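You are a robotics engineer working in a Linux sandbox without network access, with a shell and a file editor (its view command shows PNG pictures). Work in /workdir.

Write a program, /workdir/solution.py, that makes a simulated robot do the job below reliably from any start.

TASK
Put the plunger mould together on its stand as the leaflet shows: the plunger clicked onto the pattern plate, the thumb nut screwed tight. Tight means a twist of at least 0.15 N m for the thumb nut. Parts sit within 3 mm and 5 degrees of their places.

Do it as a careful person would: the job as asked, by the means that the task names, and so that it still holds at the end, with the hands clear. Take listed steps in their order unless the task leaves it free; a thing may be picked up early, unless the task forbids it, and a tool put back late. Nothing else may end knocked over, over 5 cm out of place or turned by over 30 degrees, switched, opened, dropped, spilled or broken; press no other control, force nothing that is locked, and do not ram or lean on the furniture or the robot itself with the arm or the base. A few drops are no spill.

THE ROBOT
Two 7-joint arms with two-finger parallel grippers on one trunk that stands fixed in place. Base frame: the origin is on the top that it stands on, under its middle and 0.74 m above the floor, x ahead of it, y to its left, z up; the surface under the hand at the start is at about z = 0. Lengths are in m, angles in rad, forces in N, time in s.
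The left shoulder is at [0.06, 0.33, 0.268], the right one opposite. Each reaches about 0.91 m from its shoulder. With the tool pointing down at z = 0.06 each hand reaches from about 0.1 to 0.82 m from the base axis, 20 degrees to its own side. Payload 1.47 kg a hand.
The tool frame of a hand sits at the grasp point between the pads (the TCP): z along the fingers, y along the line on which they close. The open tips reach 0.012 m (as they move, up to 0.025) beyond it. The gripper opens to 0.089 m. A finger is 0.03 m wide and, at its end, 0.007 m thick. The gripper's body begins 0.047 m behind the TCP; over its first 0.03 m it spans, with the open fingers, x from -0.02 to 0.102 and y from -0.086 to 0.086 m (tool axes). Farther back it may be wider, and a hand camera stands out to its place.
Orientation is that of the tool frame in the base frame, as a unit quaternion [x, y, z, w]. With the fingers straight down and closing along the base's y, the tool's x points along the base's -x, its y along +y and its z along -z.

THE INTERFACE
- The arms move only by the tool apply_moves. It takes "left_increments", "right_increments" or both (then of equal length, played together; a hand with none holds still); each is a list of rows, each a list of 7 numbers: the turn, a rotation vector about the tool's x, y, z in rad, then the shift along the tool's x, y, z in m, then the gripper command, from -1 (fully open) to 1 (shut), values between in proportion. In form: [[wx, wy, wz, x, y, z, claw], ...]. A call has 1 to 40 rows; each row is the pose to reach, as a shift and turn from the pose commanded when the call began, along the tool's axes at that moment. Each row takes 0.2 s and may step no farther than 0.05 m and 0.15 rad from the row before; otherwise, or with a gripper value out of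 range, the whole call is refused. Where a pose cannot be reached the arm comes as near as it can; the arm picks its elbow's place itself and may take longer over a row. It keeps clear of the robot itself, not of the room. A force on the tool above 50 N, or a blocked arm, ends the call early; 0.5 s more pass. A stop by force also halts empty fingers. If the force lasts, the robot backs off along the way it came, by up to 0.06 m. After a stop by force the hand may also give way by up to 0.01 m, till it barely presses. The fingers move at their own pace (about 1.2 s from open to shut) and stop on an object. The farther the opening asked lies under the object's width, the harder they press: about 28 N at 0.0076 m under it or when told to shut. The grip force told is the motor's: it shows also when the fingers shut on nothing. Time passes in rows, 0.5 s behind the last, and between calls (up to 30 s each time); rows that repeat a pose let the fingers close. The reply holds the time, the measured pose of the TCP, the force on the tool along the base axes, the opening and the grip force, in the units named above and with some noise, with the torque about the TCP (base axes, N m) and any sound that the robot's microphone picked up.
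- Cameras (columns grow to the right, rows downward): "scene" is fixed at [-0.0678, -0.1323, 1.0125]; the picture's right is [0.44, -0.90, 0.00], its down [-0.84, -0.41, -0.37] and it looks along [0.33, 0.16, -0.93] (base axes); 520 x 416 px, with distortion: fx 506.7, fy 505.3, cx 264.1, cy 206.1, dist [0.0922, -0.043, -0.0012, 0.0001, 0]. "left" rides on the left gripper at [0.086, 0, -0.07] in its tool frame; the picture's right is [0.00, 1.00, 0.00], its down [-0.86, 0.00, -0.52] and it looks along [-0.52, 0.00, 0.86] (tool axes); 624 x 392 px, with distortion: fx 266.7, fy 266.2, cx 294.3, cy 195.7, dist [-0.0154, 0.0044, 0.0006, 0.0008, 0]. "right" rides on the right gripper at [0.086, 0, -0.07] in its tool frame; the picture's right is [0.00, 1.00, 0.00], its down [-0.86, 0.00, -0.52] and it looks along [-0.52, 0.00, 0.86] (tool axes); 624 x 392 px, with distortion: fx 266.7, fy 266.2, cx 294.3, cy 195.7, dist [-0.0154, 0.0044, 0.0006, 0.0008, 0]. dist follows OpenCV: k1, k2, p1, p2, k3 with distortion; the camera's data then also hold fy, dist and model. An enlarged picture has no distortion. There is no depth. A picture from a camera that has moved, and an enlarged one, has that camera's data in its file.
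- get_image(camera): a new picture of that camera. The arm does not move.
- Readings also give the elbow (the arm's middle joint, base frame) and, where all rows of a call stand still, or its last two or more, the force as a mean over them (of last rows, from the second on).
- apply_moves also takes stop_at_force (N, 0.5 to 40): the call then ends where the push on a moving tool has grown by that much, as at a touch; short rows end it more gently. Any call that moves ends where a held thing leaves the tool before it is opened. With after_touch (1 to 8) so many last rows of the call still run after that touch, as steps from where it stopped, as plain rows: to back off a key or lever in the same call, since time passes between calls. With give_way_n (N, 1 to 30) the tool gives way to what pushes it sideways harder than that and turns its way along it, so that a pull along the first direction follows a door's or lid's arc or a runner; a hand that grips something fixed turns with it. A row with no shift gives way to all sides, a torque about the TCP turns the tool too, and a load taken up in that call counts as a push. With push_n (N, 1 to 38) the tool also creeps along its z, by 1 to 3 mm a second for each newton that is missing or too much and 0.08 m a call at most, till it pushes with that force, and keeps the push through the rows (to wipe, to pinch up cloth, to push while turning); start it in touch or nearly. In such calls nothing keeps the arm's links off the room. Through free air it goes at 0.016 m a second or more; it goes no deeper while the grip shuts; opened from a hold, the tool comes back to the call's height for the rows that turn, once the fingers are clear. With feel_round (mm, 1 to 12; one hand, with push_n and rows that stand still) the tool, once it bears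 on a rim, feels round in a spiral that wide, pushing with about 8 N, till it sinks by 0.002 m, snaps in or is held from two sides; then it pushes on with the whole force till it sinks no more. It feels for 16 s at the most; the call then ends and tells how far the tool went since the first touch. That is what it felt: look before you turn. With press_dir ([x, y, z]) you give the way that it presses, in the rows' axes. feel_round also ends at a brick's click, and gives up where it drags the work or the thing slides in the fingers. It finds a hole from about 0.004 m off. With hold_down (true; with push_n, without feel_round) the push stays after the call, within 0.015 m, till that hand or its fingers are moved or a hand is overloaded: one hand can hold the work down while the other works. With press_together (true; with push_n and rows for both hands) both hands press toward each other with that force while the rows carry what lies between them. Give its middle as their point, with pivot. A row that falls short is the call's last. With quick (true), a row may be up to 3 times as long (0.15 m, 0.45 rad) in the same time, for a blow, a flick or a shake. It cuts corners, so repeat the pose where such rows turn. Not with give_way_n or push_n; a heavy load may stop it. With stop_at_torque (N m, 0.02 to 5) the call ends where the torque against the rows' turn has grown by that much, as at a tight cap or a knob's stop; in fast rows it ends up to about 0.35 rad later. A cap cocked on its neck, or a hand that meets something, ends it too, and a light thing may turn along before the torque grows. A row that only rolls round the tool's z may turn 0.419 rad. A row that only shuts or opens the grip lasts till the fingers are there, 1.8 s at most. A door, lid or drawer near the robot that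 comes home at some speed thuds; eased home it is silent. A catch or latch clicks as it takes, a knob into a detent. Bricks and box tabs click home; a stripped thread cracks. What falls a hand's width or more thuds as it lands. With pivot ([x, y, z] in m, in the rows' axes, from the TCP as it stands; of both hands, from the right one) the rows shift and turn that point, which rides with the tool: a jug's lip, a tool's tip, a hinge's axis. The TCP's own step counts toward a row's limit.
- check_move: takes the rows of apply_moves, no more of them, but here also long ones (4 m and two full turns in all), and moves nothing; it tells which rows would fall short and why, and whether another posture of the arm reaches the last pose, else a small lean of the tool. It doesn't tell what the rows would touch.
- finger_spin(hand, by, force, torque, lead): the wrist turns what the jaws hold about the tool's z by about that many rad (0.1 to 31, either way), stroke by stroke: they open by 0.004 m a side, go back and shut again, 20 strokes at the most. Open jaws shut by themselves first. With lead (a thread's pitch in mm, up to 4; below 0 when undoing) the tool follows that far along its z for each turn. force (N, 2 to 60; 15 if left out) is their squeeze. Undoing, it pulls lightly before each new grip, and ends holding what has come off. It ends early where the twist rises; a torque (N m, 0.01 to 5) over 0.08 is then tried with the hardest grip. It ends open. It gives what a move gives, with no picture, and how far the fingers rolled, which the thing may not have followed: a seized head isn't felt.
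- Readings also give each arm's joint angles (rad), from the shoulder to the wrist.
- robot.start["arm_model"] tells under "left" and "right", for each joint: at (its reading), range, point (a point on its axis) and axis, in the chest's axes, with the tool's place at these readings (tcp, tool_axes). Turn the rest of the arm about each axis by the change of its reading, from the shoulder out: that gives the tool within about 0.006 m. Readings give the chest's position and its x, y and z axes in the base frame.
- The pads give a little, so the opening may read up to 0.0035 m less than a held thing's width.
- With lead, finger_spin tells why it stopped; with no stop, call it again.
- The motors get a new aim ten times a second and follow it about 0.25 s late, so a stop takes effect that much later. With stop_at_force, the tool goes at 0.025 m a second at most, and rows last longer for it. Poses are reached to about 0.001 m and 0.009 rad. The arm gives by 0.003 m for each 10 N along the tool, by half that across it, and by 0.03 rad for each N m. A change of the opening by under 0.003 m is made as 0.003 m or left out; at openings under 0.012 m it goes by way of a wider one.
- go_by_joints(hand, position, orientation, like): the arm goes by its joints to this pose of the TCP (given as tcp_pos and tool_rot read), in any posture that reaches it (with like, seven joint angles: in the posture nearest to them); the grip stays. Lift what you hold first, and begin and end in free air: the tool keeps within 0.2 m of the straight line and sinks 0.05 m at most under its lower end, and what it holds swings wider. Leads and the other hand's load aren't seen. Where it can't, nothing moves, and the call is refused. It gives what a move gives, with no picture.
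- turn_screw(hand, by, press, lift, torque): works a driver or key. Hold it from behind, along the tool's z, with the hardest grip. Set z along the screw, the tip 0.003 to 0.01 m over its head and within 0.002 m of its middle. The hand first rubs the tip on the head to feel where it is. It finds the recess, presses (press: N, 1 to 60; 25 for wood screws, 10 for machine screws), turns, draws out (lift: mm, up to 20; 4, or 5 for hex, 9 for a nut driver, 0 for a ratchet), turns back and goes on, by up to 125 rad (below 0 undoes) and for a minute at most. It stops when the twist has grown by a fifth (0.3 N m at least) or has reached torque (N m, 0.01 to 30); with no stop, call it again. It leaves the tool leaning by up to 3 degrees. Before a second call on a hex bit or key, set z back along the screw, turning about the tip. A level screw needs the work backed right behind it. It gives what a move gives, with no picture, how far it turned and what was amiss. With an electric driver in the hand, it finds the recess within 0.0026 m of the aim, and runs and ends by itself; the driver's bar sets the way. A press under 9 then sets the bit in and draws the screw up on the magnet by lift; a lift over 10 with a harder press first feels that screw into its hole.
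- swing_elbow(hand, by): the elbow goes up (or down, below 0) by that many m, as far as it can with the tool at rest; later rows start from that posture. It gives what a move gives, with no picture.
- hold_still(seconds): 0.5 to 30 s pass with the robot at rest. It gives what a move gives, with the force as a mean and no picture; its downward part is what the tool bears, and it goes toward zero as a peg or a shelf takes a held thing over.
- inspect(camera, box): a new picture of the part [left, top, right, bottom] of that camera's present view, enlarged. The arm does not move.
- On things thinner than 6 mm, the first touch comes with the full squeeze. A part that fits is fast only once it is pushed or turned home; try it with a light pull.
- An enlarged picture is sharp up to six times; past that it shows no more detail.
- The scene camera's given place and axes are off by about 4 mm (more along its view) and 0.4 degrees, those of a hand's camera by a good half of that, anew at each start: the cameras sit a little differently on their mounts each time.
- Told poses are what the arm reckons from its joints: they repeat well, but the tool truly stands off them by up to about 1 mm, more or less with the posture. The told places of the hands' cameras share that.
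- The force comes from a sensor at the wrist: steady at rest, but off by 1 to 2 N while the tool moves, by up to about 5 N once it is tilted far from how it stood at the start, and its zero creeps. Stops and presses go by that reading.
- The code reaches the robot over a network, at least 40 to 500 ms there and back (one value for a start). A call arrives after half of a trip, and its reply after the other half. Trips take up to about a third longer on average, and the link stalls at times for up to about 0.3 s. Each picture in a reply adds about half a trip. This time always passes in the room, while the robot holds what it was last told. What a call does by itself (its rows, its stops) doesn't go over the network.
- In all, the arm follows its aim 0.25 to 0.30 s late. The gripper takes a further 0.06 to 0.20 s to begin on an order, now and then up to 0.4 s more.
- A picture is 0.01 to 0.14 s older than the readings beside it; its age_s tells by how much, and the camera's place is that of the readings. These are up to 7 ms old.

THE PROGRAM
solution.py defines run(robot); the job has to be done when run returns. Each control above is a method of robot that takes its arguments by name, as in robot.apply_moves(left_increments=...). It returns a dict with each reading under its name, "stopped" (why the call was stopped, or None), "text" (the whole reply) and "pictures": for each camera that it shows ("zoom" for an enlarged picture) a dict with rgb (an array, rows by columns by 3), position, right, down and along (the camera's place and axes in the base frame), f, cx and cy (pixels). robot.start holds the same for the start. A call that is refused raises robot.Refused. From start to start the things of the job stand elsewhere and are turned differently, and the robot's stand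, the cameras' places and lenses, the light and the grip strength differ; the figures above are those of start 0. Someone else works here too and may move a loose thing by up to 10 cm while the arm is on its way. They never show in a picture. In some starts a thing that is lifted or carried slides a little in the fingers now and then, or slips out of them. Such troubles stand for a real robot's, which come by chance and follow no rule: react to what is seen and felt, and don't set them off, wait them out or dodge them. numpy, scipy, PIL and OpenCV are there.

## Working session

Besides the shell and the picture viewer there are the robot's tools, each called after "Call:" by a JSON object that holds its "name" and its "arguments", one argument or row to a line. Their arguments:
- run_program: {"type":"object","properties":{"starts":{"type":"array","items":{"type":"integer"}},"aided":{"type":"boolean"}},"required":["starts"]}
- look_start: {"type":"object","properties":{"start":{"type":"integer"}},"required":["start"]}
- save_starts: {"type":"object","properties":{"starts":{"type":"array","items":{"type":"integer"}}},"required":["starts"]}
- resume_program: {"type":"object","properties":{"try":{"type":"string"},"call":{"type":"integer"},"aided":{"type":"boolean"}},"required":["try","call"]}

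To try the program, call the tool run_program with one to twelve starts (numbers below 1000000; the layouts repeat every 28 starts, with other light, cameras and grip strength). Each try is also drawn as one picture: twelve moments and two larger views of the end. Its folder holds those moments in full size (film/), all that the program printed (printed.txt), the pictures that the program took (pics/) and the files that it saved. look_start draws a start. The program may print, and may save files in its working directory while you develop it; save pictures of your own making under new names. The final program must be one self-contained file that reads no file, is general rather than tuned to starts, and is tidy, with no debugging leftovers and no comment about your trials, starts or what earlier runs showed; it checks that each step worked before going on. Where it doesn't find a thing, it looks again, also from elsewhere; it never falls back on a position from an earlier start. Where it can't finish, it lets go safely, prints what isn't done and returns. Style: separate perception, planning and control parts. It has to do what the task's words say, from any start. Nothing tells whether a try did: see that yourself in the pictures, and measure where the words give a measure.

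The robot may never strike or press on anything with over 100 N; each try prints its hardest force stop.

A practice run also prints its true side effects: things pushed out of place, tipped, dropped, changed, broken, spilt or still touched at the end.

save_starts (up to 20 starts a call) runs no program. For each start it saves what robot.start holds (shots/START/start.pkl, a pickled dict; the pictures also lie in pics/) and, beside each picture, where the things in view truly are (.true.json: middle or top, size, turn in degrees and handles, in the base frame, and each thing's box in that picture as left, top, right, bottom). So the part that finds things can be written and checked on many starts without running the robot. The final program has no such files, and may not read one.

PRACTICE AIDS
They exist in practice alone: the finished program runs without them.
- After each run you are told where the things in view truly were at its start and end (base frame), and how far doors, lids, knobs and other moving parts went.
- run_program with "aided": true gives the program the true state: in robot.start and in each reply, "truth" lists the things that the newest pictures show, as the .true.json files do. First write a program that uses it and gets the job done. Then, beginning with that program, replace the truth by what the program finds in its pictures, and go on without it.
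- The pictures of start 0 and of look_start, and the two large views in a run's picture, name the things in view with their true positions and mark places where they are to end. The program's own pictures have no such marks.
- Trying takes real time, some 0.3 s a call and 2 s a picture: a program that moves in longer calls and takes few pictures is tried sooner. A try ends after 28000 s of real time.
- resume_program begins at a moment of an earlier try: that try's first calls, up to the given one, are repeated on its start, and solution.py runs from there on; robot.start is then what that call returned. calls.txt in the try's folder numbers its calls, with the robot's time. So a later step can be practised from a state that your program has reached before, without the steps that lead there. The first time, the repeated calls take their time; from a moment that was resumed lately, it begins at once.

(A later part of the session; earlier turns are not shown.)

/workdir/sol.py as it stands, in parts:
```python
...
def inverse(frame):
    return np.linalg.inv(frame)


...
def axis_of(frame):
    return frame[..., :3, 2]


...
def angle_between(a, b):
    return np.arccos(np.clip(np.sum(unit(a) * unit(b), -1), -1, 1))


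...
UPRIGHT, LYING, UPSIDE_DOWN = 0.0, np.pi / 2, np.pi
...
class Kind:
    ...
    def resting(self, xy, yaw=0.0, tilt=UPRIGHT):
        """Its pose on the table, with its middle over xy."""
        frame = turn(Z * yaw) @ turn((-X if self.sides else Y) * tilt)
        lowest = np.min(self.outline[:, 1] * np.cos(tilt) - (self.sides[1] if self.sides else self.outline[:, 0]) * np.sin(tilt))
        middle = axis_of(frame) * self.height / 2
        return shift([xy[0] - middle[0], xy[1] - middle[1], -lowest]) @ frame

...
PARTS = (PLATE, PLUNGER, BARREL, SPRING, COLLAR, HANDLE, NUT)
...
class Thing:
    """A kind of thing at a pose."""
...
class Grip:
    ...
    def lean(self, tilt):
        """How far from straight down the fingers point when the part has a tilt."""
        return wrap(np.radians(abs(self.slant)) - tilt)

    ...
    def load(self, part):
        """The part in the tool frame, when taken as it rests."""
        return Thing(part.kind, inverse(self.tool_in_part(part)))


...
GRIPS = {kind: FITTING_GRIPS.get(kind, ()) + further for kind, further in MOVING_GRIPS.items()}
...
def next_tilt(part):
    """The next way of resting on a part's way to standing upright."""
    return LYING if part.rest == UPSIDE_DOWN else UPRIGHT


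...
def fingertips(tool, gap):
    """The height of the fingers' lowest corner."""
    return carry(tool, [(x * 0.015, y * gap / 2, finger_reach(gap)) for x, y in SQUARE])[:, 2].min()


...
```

```bash
cd /workdir && sed -n 1,300p src/60_job.py
```

```text
# =============================================================================
# The job
# =============================================================================

TRIES = 20
SNUG, TIGHT = 0.09, 0.15        # twists of the nut (N m)
PITCH = 0.001           # of the nut's thread
THREAD = 0.0055         # how far over its seat the nut is when it has just caught
HANDLE_PLAY = 0.12      # how far the handle turns either way on its square
NUT_OPENING, HANDLE_OPENING = 0.042, 0.04
# How far over its seat a part may be when the hand has lowered it.
HOME = {PLATE: 0.002, PLUNGER: 0.0055, BARREL: 0.003, SPRING: 0.012, COLLAR: 0.003, HANDLE: 0.003, NUT: 0.0105}
# How far over its seat a part may seem in a picture without hanging on something.
SEEMS_HOME = {PLATE: 0.0035, PLUNGER: np.inf, BARREL: 0.01, SPRING: np.inf, COLLAR: 0.007, HANDLE: 0.008, NUT: np.inf}


class Job:
    def __init__(self, robot):
        self.rig = Rig(robot)
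        self.arms = self.rig.arms
        self.world = self.planner = self.site = None
        self.lookouts = {}
        self.unsure = set()                 # loose parts that have moved unseen
        self.spot = np.array([0.3, 0, 0])   # where something last went wrong
        self.stand_settled = self.clicked = self.tight = False

    # ---- Looking round ----

    def sweep(self, arm):
        """Four pictures all round, by rolling the wrist: (picture, the tool's pose, the robot's balls) each."""
        joints, shots = arm.body.joints, []
        for roll in np.copysign(1, joints[6]) * (np.clip(abs(joints[6]), 1.8, 2.9) - np.arange(4) * np.pi / 2):
            arm.follow([arm.body.joints, np.r_[joints[:6], roll]])
            shots.append((arm.picture(), arm.tool, self.rig.robot_balls()))
        return shots

    @staticmethod
    def views_of(arm, shots):
        return [View(Picture(data, tool @ arm.mount), arm.balance, balls) for data, tool, balls in shots]

    def first_look(self):
        """Look round from over the places where the hands start, and learn the cameras and the table."""
        views = []
        for arm in self.arms.values():
            arm.open(FULL_GAP)
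            arm.rise(max(0.36 - arm.tool[2, 3], 0))
            self.lookouts[arm.hand] = arm.body.joints
        for arm in self.arms.values():
            shots = self.sweep(arm)
            arm.mount = camera_mount([data for data, _, _ in shots], arm.body.gap)
            arm.balance = white_balance([Picture(data, tool @ arm.mount) for data, tool, _ in shots])
            views += self.views_of(arm, shots)
        self.world = World(find_table(views), {}, {})
        self.planner = Planner({hand: arm.body for hand, arm in self.arms.items()}, self.world)
        self.take_stock(views)
        if not self.world.mould or any(kind not in self.world.loose for kind in PARTS):
            self.look_round(elsewhere=True)

    def go_up(self, elsewhere=False):
        """Take the hands to where they first looked round from, or to other high places."""
        for hand in sorted(HANDS, key=lambda hand: -self.arms[hand].tool[2, 3]):
            goals = itertools.chain([] if elsewhere else [self.lookouts[hand]], itertools.islice(self.planner.lookouts(hand, self.spot), 4))
            if any(self.travel(hand, goal) for goal in goals):
                self.arms[hand].open(FULL_GAP)

    def look_round(self, elsewhere):
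        self.go_up(elsewhere)
        self.take_stock([view for hand, arm in self.arms.items() if self.planner.can_roll(hand, arm.body.joints)
                         for view in self.views_of(arm, self.sweep(arm))])

    def take_stock(self, views):
        """Note where the views show the things. What they do not show is taken to be where it was."""
        world = self.world
        known = world.mould.get(STAND)
        riders = [part.moved(inverse(known.frame)) for kind, part in world.mould.items() if kind is not STAND]
        found = find_things(views, world.table, {**world.loose, **world.mould}, riders)
        stand = found.pop(STAND, None)
        for kind, thing in found.items():
            if kind not in PARTS or not known:
                world.loose[kind] = thing
            elif kind not in world.loose or norm(thing.middle - world.loose[kind].middle) > 0.01:
                world.loose[kind] = thing
                self.unsure.add(kind)
        if stand and not known:
            world.mould[STAND] = stand
        elif stand and norm(stand.middle - known.middle) > 0.006:
            world.shift_mould(stand.middle - known.middle)

    # ---- Getting about ----

    def travel(self, hand, goal):
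        """Take an arm to a posture; tells whether there was a way."""
        if np.allclose(self.arms[hand].body.joints, goal, atol=0.01):
            return True
        path = self.planner.path(hand, goal)
        try:
            if path is not None:
                self.arms[hand].follow(path)
        except Refusal:
            return False
        return path is not None

    def make_way(self, *sites):
        """Take the idle arm to one place after another out of the way of the other's sites; yields at each."""
        idle = other(sites[0].hand)
        return (goal for goal in self.planner.retreats(idle, np.vstack([site.postures for site in sites])) if self.travel(idle, goal))

    def bring(self, site, alone=True):
        """Take a hand to where it looks at a site."""
        self.site = site
        if not any(self.travel(site.hand, site.postures[0]) for _ in (self.make_way(site) if alone else [None])):
            raise Trouble(f"the {site.hand} arm finds no way to the {site.part.kind.name}")
        self.rig.rest()

    def lift_clear(self, arm):
        for _ in range(8):
            if not self.planner.is_clear(arm.hand):
                arm.rise(0.03)

    # ---- Looking closely ----

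    def blockers(self, arm, *without):
        """All that may hide something from an arm's camera."""
        return [thing for thing in self.world.things() if thing.kind not in without] + arm.fingers() + ([arm.held] if arm.body.load else [])

    def see_loose(self, arm, part):
        """Measure and note where a loose part is."""
        picture, blockers = arm.close_up(corners_of(part), 0.014), self.blockers(arm, part.kind)
        del self.world.loose[part.kind]
        seen = (measure_hanging if self.world.is_over_mould(part) else measure_resting)(picture, part, blockers)
        if not seen or not has_colour(picture, arm.balance, seen):
            raise Trouble(f"the {part.kind.name} is not where it was")
        self.world.loose[part.kind] = seen
        return seen

    def examine(self, kind):
        """Go and look closely how a loose part rests."""
        part = self.world.loose[kind]
        site = self.planner.close_look(part)
        arm = self.arms[site.hand]
        arm.open(FULL_GAP)
        self.bring(site)
        picture = arm.close_up(corners_of(self.world.loose.pop(kind)), 0.025)
        seen = measure_fallen(picture, arm.balance, part, self.blockers(arm))
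        if not seen or not has_colour(picture, arm.balance, seen):
            raise Trouble(f"the {kind.name} is not where it seemed to be")
        self.world.loose[kind] = seen
        self.unsure.discard(kind)

    def see_load(self, arm):
        """Measure how the load sits in the fingers; tells whether that is still about as it was taken."""
        held = arm.held
        if held.kind is SPRING:     # its turns look all alike, and it has room to spare on the rod
            return True
        picture = arm.close_up(corners_of(held), 0.01)
        seen = measure_held(picture, held, arm.tool, arm.body.gap, self.world.things())
        if seen:
            arm.body.load = seen.moved(inverse(arm.tool))
        return seen and angle_between(axis_of(seen.frame), axis_of(held.frame)) < (0.05 if held.kind is NUT else 0.2)

    def see_mould(self, arm):
        """Measure where the stand is, and how far the parts stand aside on it."""
        world = self.world
        picture = arm.close_up(np.concatenate([corners_of(part) for part in world.mould.values()]), 0.012)
        rounds = [kind for kind in world.mould if kind not in (SPRING, HANDLE, NUT)]

        def aside(kinds, reach):
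            return measure_mould(picture, [world.mould[kind] for kind in kinds], self.blockers(arm, *kinds), reach)

        whole = aside(rounds, 0.012)
        if whole is None:
            raise Trouble("the mould is not where it was")
        world.shift_mould(whole)
        if rounds[1:]:
            stand, parts = aside(rounds[:1], 0.002), aside(rounds[1:], 0.002)
            if stand is not None and parts is not None:
                world.shift_mould(stand)
                world.shift_mould(parts - stand, but=STAND)
        if rounds[-1] is PLATE and arm.body.load and not has_colour(picture, arm.balance, world.mould[PLATE]):
            del world.mould[PLATE]
            raise Trouble("the pattern plate is no longer on the stand")

    def see_top(self, arm):
        """Measure more finely where the plunger's tip is, or the nut on it. Gives the picture."""
        world = self.world
        part = world.mould.get(NUT) or world.mould[PLUNGER]
        picture = arm.close_up(np.array([world.top(), world.top() - 0.03 * Z]), 0.016)
        aside = measure_mould(picture, [part], self.blockers(arm, part.kind), 0.002)
        if aside is not None:
            world.shift_mould(aside, but=STAND)
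        elif part.kind is NUT and not has_colour(picture, arm.balance, part):
            del world.mould[NUT]
            raise Trouble("the thumb nut is no longer on the plunger")
        return picture

    def see_square(self, arm, picture, yaw):
        """A yaw of the handle that matches the square under the plunger's tip, up to a stroke on from the given one."""
        shank = Thing(SHANK, self.world.seated(HANDLE, yaw - STROKE / 2).frame)
        return (measure_yaw(picture, shank, self.blockers(arm), np.pi / 2) or shank).yaw

    def see_handle(self, arm, yaw):
        """The handle as it is turned on the mould; of its two yaws, that nearer to the given one."""
        handle = self.world.seated(HANDLE, yaw)
        picture = arm.close_up(circle(HANDLE.radius, 0, 12) + handle.top, 0.008)
        seen = measure_yaw(picture, handle, self.blockers(arm, HANDLE), np.pi)
        if not seen:
            raise Trouble("the handle is not to be seen on the mould")
        return self.world.seated(HANDLE, seen.yaw)

    def see_seated(self, arm, part, felt_home):
        """Look whether a part sits on the mould, and note it there; or as loose if it hangs too high."""
        world, kind = self.world, part.kind
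        rise = 0.015 if felt_home else np.clip(world.top()[2] - SEAT[kind], 0.006, 0.065)
        world.mould.pop(kind, None)
        picture = arm.close_up(np.r_[corners_of(part), corners_of(part) + rise * Z], 0.012)
        seen = measure_height(picture, part, self.blockers(arm), rise, any_yaw=not felt_home)
        if not (seen or felt_home) or not has_colour(picture, arm.balance, seen or part):
            raise Trouble(f"the {kind.name} is not in sight")
        if seen and (seen.frame[2, 3] - SEAT[kind] > SEEMS_HOME[kind] or (kind is PLUNGER and not self.clicked)):
            world.loose[kind] = seen
        else:
            world.mould[kind] = Thing(kind, shift(place_of(part.frame)) @ turn(Z * (seen or part).yaw))

    def look_on_mould(self, kind):
        """Look whether a part that is not on the table has got onto the mould."""
        grip, site = self.planner.viewpoint(kind)
        arm = self.arms[site.hand]
        arm.open(grip.opening)
        self.bring(site)
        self.see_mould(arm)
        self.see_seated(arm, self.let_go_at(kind), felt_home=False)

    def let_go_at(self, kind, yaw=0.0):
        """A part where the hand leaves it on the mould."""
        return self.world.seated(kind, yaw).moved(shift(Z * THREAD * (kind is NUT)))

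    # ---- Moving a part ----

    def grasp(self, arm, tool, width, name):
        """Come up to a thing that is between the open fingers at a pose, and shut on it."""
        if arm.feel(tool, stride=0.004):
            raise Trouble(f"the fingers met something at the {name}")
        arm.shut()
        if abs(arm.body.gap - width) > 0.003:
            raise Trouble(f"the fingers missed the {name}")

    def take(self, site, grip):
        arm, world = self.arms[site.hand], self.world
        arm.open(grip.opening)
        self.bring(site)
        part = self.see_loose(arm, site.part)
        look, hover, bottom = line_to_part(part, placing(grip.load(site.part), part, site.poses[-1]), grip.width, world.lift(part))
        arm.move(hover)
        self.grasp(arm, bottom, grip.width, part.kind.name)
        load = world.loose.pop(part.kind).moved(inverse(arm.tool))
        arm.body.load, arm.grip = load.moved(shift(-Y * load.middle[1])), grip
        arm.move(hover)
        arm.move(look)

    def put_down(self, site):
        arm = self.arms[site.hand]
        self.bring(site)
        self.see_load(arm)
        tool = placing(arm.body.load, site.part, site.poses[-1])
        look, hover, bottom = line_to_part(site.part, tool, arm.grip.width, self.world.lift(site.part))
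        arm.move(hover)
        unloaded = arm.force
        if not arm.feel(shift(Z * 0.005) @ bottom):
            arm.feel(shift(Z * -0.004) @ bottom, 2.0, 0.001)
        arm.ease(unloaded)
        arm.open(arm.grip.opening)
        self.world.loose[site.part.kind] = site.part
        if site.part.rest in site.part.kind.falls or arm.grip.turning:
            self.unsure.add(site.part.kind)
        arm.move(hover)
        arm.move(look)

    def put_on(self, site):
        arm, kind, world = self.arms[site.hand], site.part.kind, self.world
        yaw = site.part.yaw
        self.bring(site)
        if not self.see_load(arm):
            raise Trouble(f"the {kind.name} has slid in the fingers")
        self.see_mould(arm)
        if PLUNGER in world.mould:
            picture = self.see_top(arm)
            yaw = self.see_square(arm, picture, yaw) if kind is HANDLE else yaw
        goal = world.seated(kind, yaw)
        _, hover, bottom = line_to_seat(goal, placing(arm.body.load, goal, site.poses[-1]), world.top(), arm.grip.opening)
        arm.move(hover)
        arm.feel(shift(Z * (world.top()[2] + 0.004 - SEAT[kind])) @ bottom, stride=0.005)
        unloaded = arm.force
        self.rig.sounds.clear()
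        self.lower(arm, bottom, unloaded)
        if kind is PLUNGER:
            self.click(arm)
        world.mould[kind], arm.body.load = self.let_go_at(kind, arm.held.yaw), None
        if kind is NUT:
```

```bash
cd /workdir && sed -n 300,560p src/60_job.py
```

```text
        if kind is NUT:
            arm.press(6)
            arm.roll(STROKE, push_n=6)
        arm.ease(unloaded)
        if kind is PLUNGER:
            self.centre(arm, place_of(bottom))
        arm.open(arm.grip.opening)
        arm.rise(hover[2, 3] - arm.tool[2, 3])
        self.rig.rest()
        self.see_seated(arm, world.mould[kind], felt_home=True)

    def lower(self, arm, bottom, unloaded):
        """Lower the load onto the mould until it is home, feeling round wherever it hangs."""
        kind = arm.body.load.kind

        def to_go():
            return arm.held.frame[2, 3] - SEAT[kind]

        for attempt in range(6):
            arm.feel(shift(Z * -0.002) @ bottom, 3.0, 0.002)
            if attempt and to_go() > HOME[kind]:
                self.see_load(arm)
            if to_go() < HOME[kind]:
                return
            if kind is HANDLE and to_go() < 0.0155:
                arm.press(5)
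                arm.roll(STROKE if attempt % 2 else -STROKE, 0.1, push_n=5)
            else:
                arm.press(8, feel_round=4)
            arm.ease(unloaded)
            bottom = shift(-Z * to_go()) @ arm.tool
        raise Trouble(f"the {kind.name} does not go on")

    def click(self, arm):
        """Press the plunger onto the plate until it is heard to take."""
        for force, options in ((25, {}), (33, {}), (28, {"feel_round": 3})):
            arm.press(force, **options)
            if any("snap" in sound or "click" in sound for sound in self.rig.sounds):
                self.clicked = True
                return
        raise Trouble("the plunger does not click onto the plate")

    def centre(self, arm, aimed):
        """With the plunger in the fingers, taken there by aiming at a point, set the plate in the stand's middle."""
        aside = self.world.off_centre()
        if norm(aside) > 0.0007:
            middle = shift((aimed - aside - place_of(arm.tool)) * (1, 1, 0)) @ arm.tool
            arm.move(shift(Z * 0.002) @ middle)
            arm.feel(middle, 2.0, 0.001)
            self.world.shift_mould(-aside, but=STAND)

    def fit(self, kind):
        """Put a part on the mould, by way of the table if need be."""
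        if kind not in self.world.loose:
            self.look_on_mould(kind)
        for _ in range(7):
            if kind in self.world.mould:
                return
            if kind in self.unsure and not self.world.is_over_mould(self.world.loose[kind]):
                self.examine(kind)
            self.unsure.add(kind)
            transfer = self.planner.transfer(self.world.loose[kind])
            self.unsure.remove(kind)
            next(self.make_way(transfer.pick, transfer.drop), None)
            self.take(transfer.pick, transfer.grip)
            (self.put_on if transfer.final else self.put_down)(transfer.drop)
        raise Trouble(f"the {kind.name} does not get onto the mould")

    def settle_stand(self):
        """If the hands cannot work well where the stand is, set it a little aside."""
        found = self.planner.stand_shift()
        if found:
            grip, site, by = found
            arm = self.arms[site.hand]
            arm.open(grip.opening)
            self.bring(site)
            self.see_mould(arm)
            _, hover, bottom = shift(self.world.top() - site.part.top) @ site.poses
            arm.move(hover)
            self.grasp(arm, bottom, grip.width, STAND.name)
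            self.stand_settled = True
            if not arm.feel(shift(Z * 0.005) @ bottom, 15.0, 0.001):
                arm.feel(shift(by + Z * 0.005) @ bottom, 8.0)
            moved = (place_of(arm.tool) - place_of(bottom)) * (1, 1, 0)
            arm.move(shift(moved) @ bottom)
            self.world.shift_mould(moved)
            arm.open(grip.opening)
            arm.move(shift(moved) @ hover)
        self.stand_settled = True

    # ---- Screwing the nut tight ----

    def over_nut(self, arm, site):
        """From where it looks, bring the open hand down round the nut. Gives the tool's pose there."""
        self.see_top(arm)
        bottom = shift((self.world.top() - site.part.top) * (1, 1, 0) + 0.004 * Z) @ site.poses[-1]
        arm.move(shift(Z * 0.03) @ bottom)
        self.grasp(arm, bottom, FITTING_GRIPS[NUT][0].width, NUT.name)
        return bottom

    def swing_handle(self, arm, site, yaw):
        """Turn the nut, which takes the plunger and handle along, until the handle has a yaw."""
        for _ in range(5):
            self.see_mould(arm)
            handle = self.world.mould[HANDLE] = self.see_handle(arm, yaw)
            if abs(wrap(handle.yaw - yaw)) < 0.12:
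                return
            to_go = (handle.yaw - yaw) % np.pi
            bottom, strokes = self.over_nut(arm, site), int(np.ceil(to_go / STROKE))
            for _ in range(strokes):
                arm.regrip(bottom, NUT_OPENING)
                arm.roll(to_go / strokes)
            arm.open(NUT_OPENING)
            arm.rise(0.03)
            arm.move(site.poses[0])
            self.rig.rest()
        raise Trouble("the handle does not turn to where it can be held")

    def run_down(self, arm, bottom, push=0):
        """Turn the nut until it is snug; a push keeps the plunger from turning along. Gives the number of strokes."""
        for stroke in range(1, 40):
            force = arm.force
            if push:
                arm.press(push, rows=2)
            arm.roll(STROKE + arm.miss(bottom)[2], FAST_ROLL, **({"push_n": push} if push else {}))
            torque = arm.torque[2]
            if push:
                arm.ease(force)
            if torque - arm.regrip(bottom, NUT_OPENING)[2] > SNUG:
                return stroke
            nut = self.world.mould[NUT]
            self.world.mould[NUT] = nut.moved(shift(-Z * min(PITCH * STROKE / (2 * np.pi), nut.frame[2, 3] - SEAT[NUT])))
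        raise Trouble("the thumb nut does not get snug")

    @staticmethod
    def square_up(arm, bottom):
        """Undo the snug nut until the plunger turns with it, and bring the plunger back into the handle's play."""
        for _ in range(3):
            arm.regrip(bottom @ turn(Z * STROKE), NUT_OPENING)
            arm.roll(-STROKE, FAST_ROLL)
        arm.roll(HANDLE_PLAY / 2)

    @staticmethod
    def wrench(arm, bottom):
        """Turn the snug nut on in small steps until it takes a twist well over the one asked."""
        most = 0.0
        for enough in TIGHT * np.array([2.3, 2.3, 2.1, 1.8, 1.5, 1.3]):
            unloaded = arm.regrip(bottom, NUT_OPENING)[2]
            for _ in range(32):
                arm.roll(0.05 if most > TIGHT else 0.2, FAST_ROLL)
                twist = arm.torque[2] - unloaded
                most = max(most, twist)
                if twist > enough:
                    return
                if abs(arm.miss(bottom)[2]) > STROKE:
                    break
        raise Trouble("the thumb nut does not get tight")

    def screw(self, arm, bottom):
        """Screw the nut tight, with the handle true on its square."""
        self.run_down(arm, bottom)
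        for _ in range(3):
            self.square_up(arm, bottom)
            if self.run_down(arm, bottom, push=15) <= 5:
                break
        self.wrench(arm, bottom)

    def tighten(self):
        """One hand holds the handle while the other screws the nut down on it."""
        hold, twist = self.planner.tightening(self.world.mould[HANDLE].yaw)
        holder, turner = self.arms[hold.hand], self.arms[twist.hand]
        turner.open(NUT_OPENING)
        self.bring(twist)
        self.swing_handle(turner, twist, hold.part.yaw)
        holder.open(HANDLE_OPENING)
        self.bring(hold)
        self.see_mould(holder)
        look, near, held = self.world.mould[HANDLE].frame @ inverse(hold.part.frame) @ hold.poses
        holder.move(near)
        try:
            self.grasp(holder, held, FITTING_GRIPS[HANDLE][0].width, HANDLE.name)
            self.bring(twist, alone=False)
            self.screw(turner, self.over_nut(turner, twist))
        finally:
            turner.open(NUT_OPENING)
            self.lift_clear(turner)
            holder.open(HANDLE_OPENING)
            holder.move(near)
            holder.move(look)
        self.rig.rest()
        nut = self.world.mould[NUT] = self.world.seated(NUT)
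        self.see_mould(holder)
        seen = measure_height(holder.close_up(corners_of(nut), 0.015), nut, self.blockers(holder, NUT), 0.009)
        if seen and seen.frame[2, 3] - SEAT[NUT] > 0.004:
            raise Trouble("the thumb nut binds before it is home")
        self.tight = True

    # ---- The whole job ----

    def carry_on(self):
        """Do all that is left of the job."""
        if not self.world:
            self.first_look()
        if not self.world.mould:
            raise Trouble("the stand is not in sight")
        if not self.stand_settled:
            self.settle_stand()
        for kind in PARTS:
            if kind not in self.world.mould:
                self.fit(kind)
        self.tighten()

    def free_hands(self):
        """Let go of what is not a load, lift the hands clear, the higher one first, and put loads down."""
        for arm in sorted(self.arms.values(), key=lambda arm: -arm.tool[2, 3]):
            if arm.claw == SHUT and not arm.body.load:
                arm.open(min(arm.body.gap + 0.016, FULL_GAP))
            self.lift_clear(arm)
        for hand, arm in self.arms.items():
            if arm.body.load:
                self.put_down(self.planner.aside(hand, arm.grip))

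    def recover(self, elsewhere):
        """After a step went wrong: shun its site, free the hands and see anew where things are."""
        if self.site:
            self.planner.failed.append(self.site)
            self.spot = self.site.part.middle
            self.site = None
        if self.world:
            self.free_hands()
            self.look_round(elsewhere)

    def leave(self):
        """End with empty hands, high over the table."""
        if self.world:
            self.free_hands()
            self.go_up()

    def undone(self):
        fitted = self.world.mould if self.world else {}
        return [f"the {kind.name} is not on the mould" for kind in PARTS if kind not in fitted] + ["the thumb nut is not tight"] * (not self.tight)


def run(robot):
    job = Job(robot)
    for attempt in range(TRIES):
        try:
            if attempt:
                job.recover(elsewhere=attempt % 2 == 0)
            job.carry_on()
            break
        except Trouble as trouble:
            print(f"A step went wrong: {trouble}.")
    for _ in range(3):
        try:
            job.leave()
            break
        except Trouble as trouble:
            print(f"While leaving: {trouble}.")
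    print("Not done: " + "; ".join(job.undone()) + "." if job.undone() else "The mould is put together and the thumb nut is tight.")
```

```bash
cd /workdir && cat t_mc.py t_why.py hooks.py
```

```text
from t_plan import *
# random fallen poses: can the planner get the part to the mould?
def free(w,B,th):
    b=balls_of(th); c,r=b[:,:3],b[:,3]
    P=np.array([p for t in w.things() if t.kind is not th.kind for p in posts_of(t)]+[(0,0,.05,1)]+[(*x.chain.foot[:2],.063,1) for x in B.values()])
    a=np.hypot(c[:,:1]-P[:,0],c[:,1:2]-P[:,1])-P[:,2]; o=c[:,2:]-P[:,3]
    d=np.hypot(np.maximum(a,0),np.maximum(o,0))-r[:,None]
    wall=[(dist+.01-c@n-r).min() for n,dist,wl in w.table.edges if wl]
    e=(w.table.easel_distance(c)-r).min(); i=d.min(0).argmin()
    names=[t.kind.name for t in w.things() if t.kind is not th.kind for p in posts_of(t)]+['mast','base','base']
    return min((d.min(),names[i]),(e,'easel'),*[(x,'wall') for x in wall])
def case(seed):
    rg=np.random.default_rng(seed); s=seed%28; w,B,P=setup(s); k=PARTS[rg.integers(7)]
    for q in PARTS[:PARTS.index(k)]: w.loose.pop(q); w.mould[q]=w.seated(q)
    tl=k.tilts+k.falls; tilt=tl[rg.integers(len(tl))]; p0=w.loose[k].middle
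    for _ in range(200):
        d=heading(rg.uniform(0,6.3)); yaw=rg.uniform(0,6.3)
        if tilt==LYING and not k.sides: yaw=np.arctan2(d[1],d[0])+np.pi/2*rg.choice([-1,1])
        th=Thing(k,k.resting(p0+rg.normal(0,.01,3),yaw,tilt))
        if free(w,B,th)[0]>0: break
    else: return
    hit=''
    for _ in range(int(rg.uniform(10,150 if tilt==LYING else 80))):
        t2=th.moved(shift(d*.001)); f=free(w,B,t2)
        if f[0]<0: hit=f[1]; break
        th=t2
    if w.table.beyond(th.middle)>-.01: return
    w.loose[k]=th; return s,w,B,P,k,th,hit
def trial(seed):
    c=case(seed)
    if not c: return
    s,w,B,P,k,th,hit=c; t0=time.time(); msg=f'{seed} L{s} {k.name.split()[-1]} {np.degrees(th.tilt):.0f} [{hit}]'
    try:
        P.close_look(th)
        for i in range(6):
            t=P.transfer(w.loose[k]); kk=t.pick.part.kind
            msg+=f" {'*'*(kk is not k)}{t.pick.hand[0].upper()}{t.grip.slant}{'e'*t.grip.by_ends}{'t'*t.grip.turning}({t.pick.cost:.0f},{t.drop.cost:.0f})"
            if t.final: break
            w.loose[kk]=t.drop.part
        else: msg+=' !!loop'
    except Trouble as e: msg+=f' !!{e}'
    print(msg,f'{time.time()-t0:.0f}s',flush=True)
if __name__=='__main__':
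    for seed in eval(sys.argv[1]): trial(seed)
from t_plan import *
import sol
def detail(room,q):
    c,r=room.chain.balls(q[None],room.tool_balls); a,b=room.pairs
    d=(norm(c[:,a]-c[:,b])-r[a]-r[b]-room.pair_berths)[0]; links=np.r_[room.chain.ball_links,np.full(len(room.tool_balls),7)]
    i=d.argmin(); n=len(room.chain.ball_links)
    out={f'self{links[a[i]]}-{links[b[i]]}.{b[i]-n}':d[i]}
    cm,rm=c[0,room.moving],r[room.moving]
    D=norm(cm[:,None]-room.robot[:,:3])-rm[:,None]-room.robot[:,3]; i,j=np.unravel_index(D.argmin(),D.shape)
    out[f'robot{np.nonzero(room.moving)[0][i]-n}@{np.round(room.robot[j,:3],2)}']=D[i,j]
    out['easel']=(room.table.easel_distance(cm)-rm).min()-.015
    out['edge']=min((dist+(0.01 if w else .2)-cm@nn-rm).min() for nn,dist,w in room.table.edges)
    g=room.gaps(q[None])[:,0]; out['things']=g[0]; out['top']=g[1]+.002; out['slack']=(room.chain.slack(q)-.15)/10
    k=min(out,key=out.get); return out[k],k
def why(s,kind,seat=False):
    w,B,P=setup(s); part=w.loose[kind]
    for k in PARTS[:PARTS.index(kind)]: w.loose.pop(k); w.mould[k]=w.seated(k)
    print('##',s,kind.name,part.middle,np.degrees(part.tilt))
    for h in HANDS:
        for grip in GRIPS[kind]:
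            if abs(np.radians(abs(grip.slant))-part.rest)>1.1: continue
            load=grip.load(part); parts=turns_of(part); c=B[h].chain
            lines=np.array([line_to_part(p,p.frame@inverse(load.frame),.03) for p in parts])
            th=[t for t in w.things() if t.kind is not kind]
            res=[]
            for j,ld in((2,None),(0,load)):
                room=Room(c,w.table,th,grip.opening,ld); i,Q=c.postures(lines[:,j])
                res.append(max((detail(room,q) for q in Q),default=(-1,'noik')))
            if res[0][0]>-.04: print(h,grip.slant,*[f'| {v*1000:.0f} {k}' for v,k in res],'sites',len(P.part_sites(h,parts,load,grip)))
if __name__=='__main__':
    for s,k in((2,PLATE),(10,PLATE),(3,SPRING),(3,NUT),(4,HANDLE),(14,HANDLE),(22,HANDLE),(18,NUT),(19,SPRING),(21,BARREL)): why(s,k)
import pickle, time, traceback
np.set_printoptions(precision=1, suppress=True, linewidth=200)
NAMES={STAND:'mould stand',PLATE:'pattern plate',PLUNGER:'plunger',BARREL:'mould barrel',SPRING:'coil spring',COLLAR:'spring collar',HANDLE:'cross handle',NUT:'thumb nut',BLOCK:'peg block',TUB:'sealed corn starch tub'}
DEV={'truth':{},'t':0,'n':0,'rec':[],'log':[],'job':None}
def log(*a):
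    DEV['log'].append(f"[{DEV['n']} {DEV['t']:.0f}] "+' '.join(map(str,a)))
def say(*a):
    log(*a); print(DEV['log'][-1])
_call=Rig.call
def call(self,control,**kw):
    DEV['n']+=1
    try: r=_call(self,control,**kw)
    except Trouble as e: say('REFUSED',control,e); raise
    DEV['t']=r.get('t',DEV['t'])
    if 'truth' in r and control in('inspect','get_image'): DEV['truth']={t['name']:t for t in r['truth']}; DEV.setdefault('alltruth',{}).update(DEV['truth'])
    if control not in('inspect','get_image','hold_still'):
        h=kw.get('hand') or ('left' if 'left_increments' in kw else 'right'); a=self.arms[h]
        extra=[l for l in r['text'].split('\n') if l and not l.startswith(('t:','left_','right_','chest ','head pan','left joints allow','right joints allow','stops so','hardest'))]
        o={k:v for k,v in kw.items() if k in('stop_at_force','push_n','feel_round','stop_at_torque')}
        log(h[0],control[:5],len(kw.get(h+'_increments',[])),o or '','p',a.tool[:3,3]*1000,'F',a.force,'T',(a.torque*100).round(),'g',round(a.body.gap*1000,1),
            *([f"dq {np.abs(a.body.joints-kw['like']).max():.2f}"] if 'like' in kw else []),*[e[:150] for e in extra])
    return r
Rig.call=call
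def plain(t): return (t.kind.name,t.frame) if t.kind.name!='finger' else ('finger',t.frame)
def spy(name):
    f=globals()[name]
    def g(picture,part,*a,**k):
        a+=tuple(k.values()); DEV['share']=None; out=f(picture,part,*a)
        ps=part if isinstance(part,list) else [part]
        DEV['rec'].append(dict(fn=name,n=DEV['n'],rgb=picture.rgb,position=picture.position,axes=picture.axes,focal=picture.focal,centre=picture.centre,
            parts=[plain(p) for p in ps],args=[[plain(t) for t in x] if isinstance(x,list) else x for x in a],truth=DEV['truth'],islist=isinstance(part,list)))
        m=f"{name[8:]} {ps[-1].kind.name} share {DEV['share']:.2f}"
        if isinstance(out,Thing):
            m+=f" moved {(out.middle-part.middle)*1000} tilt {np.degrees(out.tilt):.1f}"
            t=DEV['truth'].get(NAMES.get(out.kind))
            if out.kind is SHANK and 'plunger' in DEV['truth']: m+=f" yawerr {wrap(np.degrees(out.yaw)-DEV['truth']['plunger']['yaw'],90):.0f}"
            if t: m+=f" err {(out.middle-t['centre'])*1000} truetilt {t['tilt']}"+(f" yawerr {wrap(np.degrees(out.yaw)-t['yaw'],180):.0f}" if out.kind.sides else '')
        elif out is not None:
            m+=f" moved {out*1000}"; t=DEV['truth'].get(NAMES.get(ps[-1].kind))
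            if t: m+=f" err {(ps[-1].middle+out-t['centre'])*1000}"
        else: m+=' NONE'
        log(m); return out
    globals()[name]=g
_measure=measure
def measure(*a):
    r=_measure(*a); DEV['share']=r[1]; return r
for n in [n for n in list(globals()) if n.startswith('measure_')]: spy(n)
_transfer=Planner.transfer
def transfer(self,part):
    t=_transfer(self,part); log('PLAN',part.kind.name,t.pick.hand,t.grip.slant,f'{t.pick.cost:.1f} {t.drop.cost:.1f}','final' if t.final else t.drop.part.middle*1000); return t
Planner.transfer=transfer
_tight=Planner.tightening
def tightening(self,y):
    h,t=_tight(self,y); log('PLAN hold',h.hand,f'{np.degrees(angle_between(axis_of(h.poses[-1]),-Z)):.0f} {h.cost:.1f} {t.cost:.1f} yaw {np.degrees(y):.0f} to {np.degrees(h.part.yaw):.0f}'); return h,t
Planner.tightening=tightening
_cs=colour_share
def colour_share(p,b,part):
    v=_cs(p,b,part); log('colour',part.kind.name,f'{v:.2f}'); return v
_wl=Planner.workload
def workload(self,st):
    n=len(DEV['log']); v=_wl(self,st); del DEV['log'][n:]; log('workload',st.middle*1000,f'{v:.1f}'); return v
Planner.workload=workload
_ts=Job.take_stock
def take_stock(self,views):
    _ts(self,views); T=DEV.get('alltruth',{}); m='STOCK'
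    for k,n in NAMES.items():
        t={**self.world.loose,**self.world.mould}.get(k)
        if n in T and (k in self.world.loose or k is STAND or t is None):
            e=norm(t.middle-T[n]['centre'])*1000 if t else 999
            if e>6: m+=f" {k.name}: err {e:.0f} true {np.array(T[n]['centre'])*1000} tilt {T[n]['tilt']};"
    log(m)
Job.take_stock=take_stock
_init=Trouble.__init__
def init(self,*a): _init(self,*a); log('TROUBLE',*a)
Trouble.__init__=init
_run=run
def run(robot):
    try: _run(robot)
    except Exception: say(traceback.format_exc()[-500:])
    finally:
        print('calls',DEV['n'],'t',DEV['t'],'cpu',round(time.process_time()))
        open('log.txt','w').write('\n'.join(DEV['log'])+'\n')
        for r in DEV['rec']: r['rgb']=cv2.imencode('.png',r['rgb'])[1]
        pickle.dump(DEV['rec'],open('rec.pkl','wb'))
_tg=Job.tighten
def tighten(self):
    _tg(self); T=DEV['truth']
    if all(k in T for k in('plunger','cross handle','thumb nut')): print('FINAL yaw',wrap(T['plunger']['yaw']-T['cross handle']['yaw'],90),'nut z',T['thumb nut']['foot_top_z'][0],'last T',[l.split('T [')[1].split(']')[0].split()[-1] for l in DEV['log'] if ' apply 1 ' in l and float(l.split(' g ')[1].split()[0])<30][-5:])
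Job.tighten=tighten
```

```bash
cd /workdir && export OMP_NUM_THREADS=1 OPENBLAS_NUM_THREADS=1 && cat t_plan.py | head -50; cat > t_turn.py <<'EOF'
from t_mc import *
# in free space: which grips can turn a part from one rest to the next, and with what fall?
for k in PARTS:
    for tilt in k.tilts+k.falls:
        if tilt==UPRIGHT: continue
        p=Thing(k,k.resting((.3,.1),0,tilt)); nt=next_tilt(p); there=Thing(k,k.resting((.3,.1),0,nt))
        out=[]
        for g in GRIPS[k]:
            if abs(g.lean(p.rest))<1.1 and abs(g.lean(nt))<1.3 and g.slant>=0:
                ld=g.load(p); tp=p.frame@inverse(ld.frame); td=there.frame@inverse(ld.frame)
                out.append(f"{g.slant}{'e'*g.by_ends}{'t'*g.turning}: lean {np.degrees(angle_between(axis_of(tp),-Z)):.0f}->{np.degrees(angle_between(axis_of(td),-Z)):.0f} ytilt {tp[2,1]:.1f},{td[2,1]:.1f} tips {fingertips(tp,g.width)*1000:.1f},{fingertips(td,g.width)*1000:.1f}")
        print(k.name,round(np.degrees(tilt)),'->',round(np.degrees(nt))); print('   '+'\n   '.join(out))
EOF
python t_turn.py
```

```text
from dev import *
W=pickle.load(open('worlds.pkl','rb')); KN={k.name:k for k in NAMES}
def setup(s):
    st,out=pickle.load(open(f'sv/{s}.pkl','rb')); m=out[-1][2]
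    edges,easel,F=W[s]; T={KN[n]:Thing(KN[n],f) for n,f in F.items()}
    w=World(Table(edges,easel),T,{STAND:T.pop(STAND)})
    B={h:Body(Chain(st,h),np.array(m[h+'_joint angles']),.089) for h in HANDS}
    return w,B,Planner(B,w)
def goto(P,B,site):
    o=other(site.hand); msg=''
    for g in P.retreats(o,site.postures):
        if g is B[o].joints: break
        p=P.path(o,g)
        if p is not None: B[o].joints=g; msg+='w'; break
    else: msg+='NOWAY'
    p=P.path(site.hand,site.postures[0]); B[site.hand].joints=site.postures[0]
    return msg+('NOPATH' if p is None else str(len(p)))
def job(s,perturb=None):
    w,B,P=setup(s); t0=time.time(); msg=f'{s}:'
    if perturb: perturb(w)
    f=P.stand_shift()
    if f: msg+=f' STAND{f[1].hand[0]}{f[0].slant}({f[1].cost:.1f}){f[2]}'; w.shift_mould(f[2])
    for k in PARTS:
        for i in range(6):
            try: t=P.transfer(w.loose[k])
            except Trouble as e: msg+=f' !!{e}'; w.loose.pop(k); w.mould[k]=w.seated(k); break
            kk=t.pick.part.kind; b=B[t.pick.hand]; b.gap=t.grip.opening; a=goto(P,B,t.pick); b.load=Thing(kk,inverse(t.pick.poses[-1])@t.pick.part.frame); w.loose.pop(kk); msg+="*"*(kk is not k)
            a+='/'+goto(P,B,t.drop); b.load=None
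            msg+=f" {k.name.split()[-1][:4] if i==0 else '>'}{t.pick.hand[0].upper()}{t.grip.slant}({t.pick.cost:.1f},{t.drop.cost:.1f};{a})"
            if t.final: w.mould[k]=t.drop.part; b.joints=t.drop.postures[3]; break
            w.loose[kk]=t.drop.part
    try:
        h,t=P.tightening(w.mould[HANDLE].yaw); B[t.hand].gap=.042; B[h.hand].gap=.04; a=goto(P,B,t); a+='/'+goto(P,B,h); B[h.hand].joints=h.postures[-1]; B[h.hand].gap=.022; p=P.path(t.hand,t.postures[0])
        msg+=f" hold{h.hand[0].upper()}{np.degrees(angle_between(axis_of(h.poses[-1]),-Z)):.0f}{'u' if h.poses[-1][2,0]>0 else 'd'}({h.cost:.1f},{t.cost:.1f};{a},{'NOPATH' if p is None else len(p)})"
    except Trouble as e: msg+=f' !!{e}'
    print(msg,f'{time.time()-t0:.0f}s',flush=True)
if __name__=='__main__':
    for s in (map(int,sys.argv[1:]) if sys.argv[1:] else range(28)): job(s)
pattern plate 90 -> 0
   32: lean 58->32 ytilt 0.0,0.0 tips 5.3,-13.1
   42: lean 48->42 ytilt 0.0,0.0 tips 3.3,-12.8
   45t: lean 45->45 ytilt 0.0,0.0 tips 2.5,0.6
   55t: lean 35->55 ytilt 0.0,0.0 tips 5.3,0.6
   70: lean 20->70 ytilt 0.0,0.0 tips 5.1,-12.9
pattern plate 180 -> 90
   135t: lean 45->45 ytilt 0.0,0.0 tips 2.0,8.5
   125t: lean 55->35 ytilt 0.0,0.0 tips 2.0,9.5
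   160: lean 20->70 ytilt 0.0,0.0 tips 2.0,7.0
   150: lean 30->60 ytilt 0.0,0.0 tips 2.0,10.0
plunger 102 -> 0
   47: lean 55->47 ytilt 0.0,0.0 tips 2.0,26.2
   65: lean 37->65 ytilt 0.0,0.0 tips 2.0,29.2
   58: lean 44->58 ytilt 0.0,0.0 tips 2.0,48.6
   60: lean 42->60 ytilt 0.0,0.0 tips 2.0,14.1
barrel 90 -> 0
   30: lean 60->30 ytilt 0.0,0.0 tips 7.8,36.2
   45: lean 45->45 ytilt 0.0,0.0 tips 7.0,24.5
   65: lean 25->65 ytilt 0.0,0.0 tips 8.5,25.5
   45: lean 45->45 ytilt 0.0,0.0 tips 7.0,33.5
   70: lean 20->70 ytilt 0.0,0.0 tips 9.2,35.1
   70e: lean 20->90 ytilt 0.0,1.0 tips 9.2,0.0
barrel 180 -> 90
   135: lean 45->45 ytilt 0.0,0.0 tips 23.5,7.0
   150: lean 30->60 ytilt 0.0,0.0 tips 42.4,7.5
spring 90 -> 0
   30: lean 60->30 ytilt 0.0,0.0 tips 2.0,20.5
   45: lean 45->45 ytilt 0.0,0.0 tips 2.0,9.7
   65: lean 25->65 ytilt 0.0,0.0 tips 2.0,7.4
   35: lean 55->35 ytilt 0.0,0.0 tips 2.0,12.8
   55: lean 35->55 ytilt 0.0,0.0 tips 2.0,7.4
   35: lean 55->35 ytilt 0.0,0.0 tips 2.0,22.8
   60: lean 30->60 ytilt 0.0,0.0 tips 2.0,17.2
   70e: lean 20->90 ytilt 0.0,1.0 tips 2.0,-0.0
collar 90 -> 0
   32: lean 58->32 ytilt 0.0,0.0 tips 2.0,-13.7
   42: lean 48->42 ytilt 0.0,0.0 tips 2.0,-14.1
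   45t: lean 45->45 ytilt 0.0,0.0 tips 2.0,-10.4
   55t: lean 35->55 ytilt 0.0,0.0 tips 2.0,-11.2
   70: lean 20->70 ytilt 0.0,0.0 tips 2.0,-11.5
handle 90 -> 0
   30: lean 90->30 ytilt -1.0,0.0 tips -0.4,-11.0
   40: lean 90->40 ytilt -1.0,0.0 tips -0.4,-11.8
   36e: lean 54->36 ytilt -0.0,0.0 tips 2.0,-12.4
   70e: lean 20->70 ytilt -0.0,-0.0 tips 2.0,-9.9
   45et: lean 45->45 ytilt -0.0,0.0 tips 2.0,-10.7
   55et: lean 35->55 ytilt -0.0,-0.0 tips 2.0,-12.0
thumb nut 90 -> 0
   30: lean 60->30 ytilt 0.0,0.0 tips 2.0,-9.9
   42: lean 48->42 ytilt 0.0,0.0 tips 2.0,-9.3
   32: lean 58->32 ytilt 0.0,0.0 tips 11.0,-9.7
   45t: lean 45->45 ytilt 0.0,0.0 tips 2.0,-2.3
   55t: lean 35->55 ytilt 0.0,0.0 tips 2.0,-2.2
   70: lean 20->70 ytilt 0.0,0.0 tips 2.0,-5.6
thumb nut 180 -> 90
   135t: lean 45->45 ytilt 0.0,0.0 tips 2.0,-5.3
   125t: lean 55->35 ytilt 0.0,0.0 tips 2.0,-3.1
   160: lean 20->70 ytilt 0.0,0.0 tips 2.0,-7.1
   150: lean 30->60 ytilt 0.0,0.0 tips 2.0,-2.6
```

```bash
cd /workdir && cat src/30_kin.py | sed -n 1,60p
```

```text
# =============================================================================
# Planning: the robot's body, the free room, paths and grips
# =============================================================================

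FULL_GAP = 0.089
STRETCHED = 0.7     # the elbow's angle below which the arm is too nearly straight to work
# Capsules (link, end, end, radius) of the right arm with all joints at zero, from its foot.
LINKS = (
    (0, (0, 0, .03), (0, 0, .16), .05), (1, (0, 0, .21), (0, 0, .267), .05),
    (2, (0, -.01, .267), (0, .06, .267), .05), (2, (0, .07, .3), (0, .07, .36), .047),
    (2, (0, .03, .38), (0, 0, .39), .047), (3, (0, 0, .43), (.0525, 0, .56), .047),
    (4, (.0525, -.035, .56), (.0525, -.065, .56), .045), (4, (.03, -.065, .59), (-.025, -.06, .65), .043),
    (4, (-.025, -.02, .665), (-.025, 0, .76), .042), (5, (-.025, -.03, .795), (-.025, -.06, .83), .037),
    (5, (-.025, -.06, .867), (-.025, -.06, .9035), .037), (6, (-.025, 0, .9035), (-.101, 0, .9035), .041),
    (6, (-.101, 0, .94), (-.101, 0, .975), .041))
# Balls (x, y, z, radius) of the gripper's body and camera in the tool frame.
HAND_BODY = (
    (0, 0, -.135, .043), (0, .045, -.165, .018), (0, -.045, -.165, .018),
    (0, .03, -.105, .032), (0, -.03, -.105, .032), (0, .035, -.068, .023), (0, -.035, -.068, .023),
    (0, 0, -.068, .023), (-.04, .015, -.102, .025), (-.04, -.015, -.102, .025),
    (.05, 0, -.115, .02), (.072, 0, -.098, .02), (.09, 0, -.077, .027))
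# Capsules (end, end, radius) of the mast between the arms.
MAST = (((0, 0, -.03), (0, 0, .02), .052), ((0, 0, .04), (0, 0, .09), .035), ((-.08, 0, .12), (-.08, 0, .12), .03),
        ((-.08, .012, .1), (.07, .012, .1), .017), ((-.08, -.012, .1), (.07, -.012, .1), .017),
        ((0, 0, .1), (-.12, 0, .7), .025), ((-.13, 0, .8), (-.13, 0, .8), .11))


def finger_reach(gap):
    """How far the fingertips reach beyond the TCP at an opening."""
    return np.sqrt(0.055 ** 2 - (gap / 2 - 0.0089) ** 2) - 0.03


def finger_balls(gap):
    """Balls (x, y, z, radius) of the fingers and their knuckles in the tool frame."""
    tip, half = finger_reach(gap), gap / 2
    one = [(x, half + .004, tip - back, .007) for x in (-.009, 0, .009) for back in (.007, .019)]
    one += [(x, half + .007, tip - .034, .011) for x in (-.006, .006)]
    one += [(0, half + .013, tip - .055, .018), (0, half + .022, tip - .076, .021)]
    return np.array(one + [(x, -y, z, r) for x, y, z, r in one])


class Chain:
    """The kinematics of one arm, and the balls that stand for its links."""

    def __init__(self, start, hand):
        model = start["arm_model"][hand]
        chest = pose(np.transpose(start["chest axes"]), start["chest position"])
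        self.limits = np.array(model["range"])
        self.limits[3, 0] = STRETCHED
        self.points = carry(chest, model["point"])
        self.axes = unit(np.array(model["axis"]) @ chest[:3, :3].T)
        tool = chest @ pose(np.transpose(model["tool_axes"]), model["tcp"])
        to_zero = self.frames(-np.array(model["at"]))
        self.points = carry(to_zero[:7], self.points[:, None])[:, 0]
        self.axes = np.einsum("kij,kj->ki", to_zero[:7, :3, :3], self.axes)
        self.tool_at_zero = to_zero[7] @ tool
        self.foot = self.points[0] * (1, 1, 0)
        self.sense = np.sign(self.axes[0, 2])
        balls = [(link, *(point * (1, self.sense, 1) + self.foot), radius) for link, a, b, radius in LINKS
```

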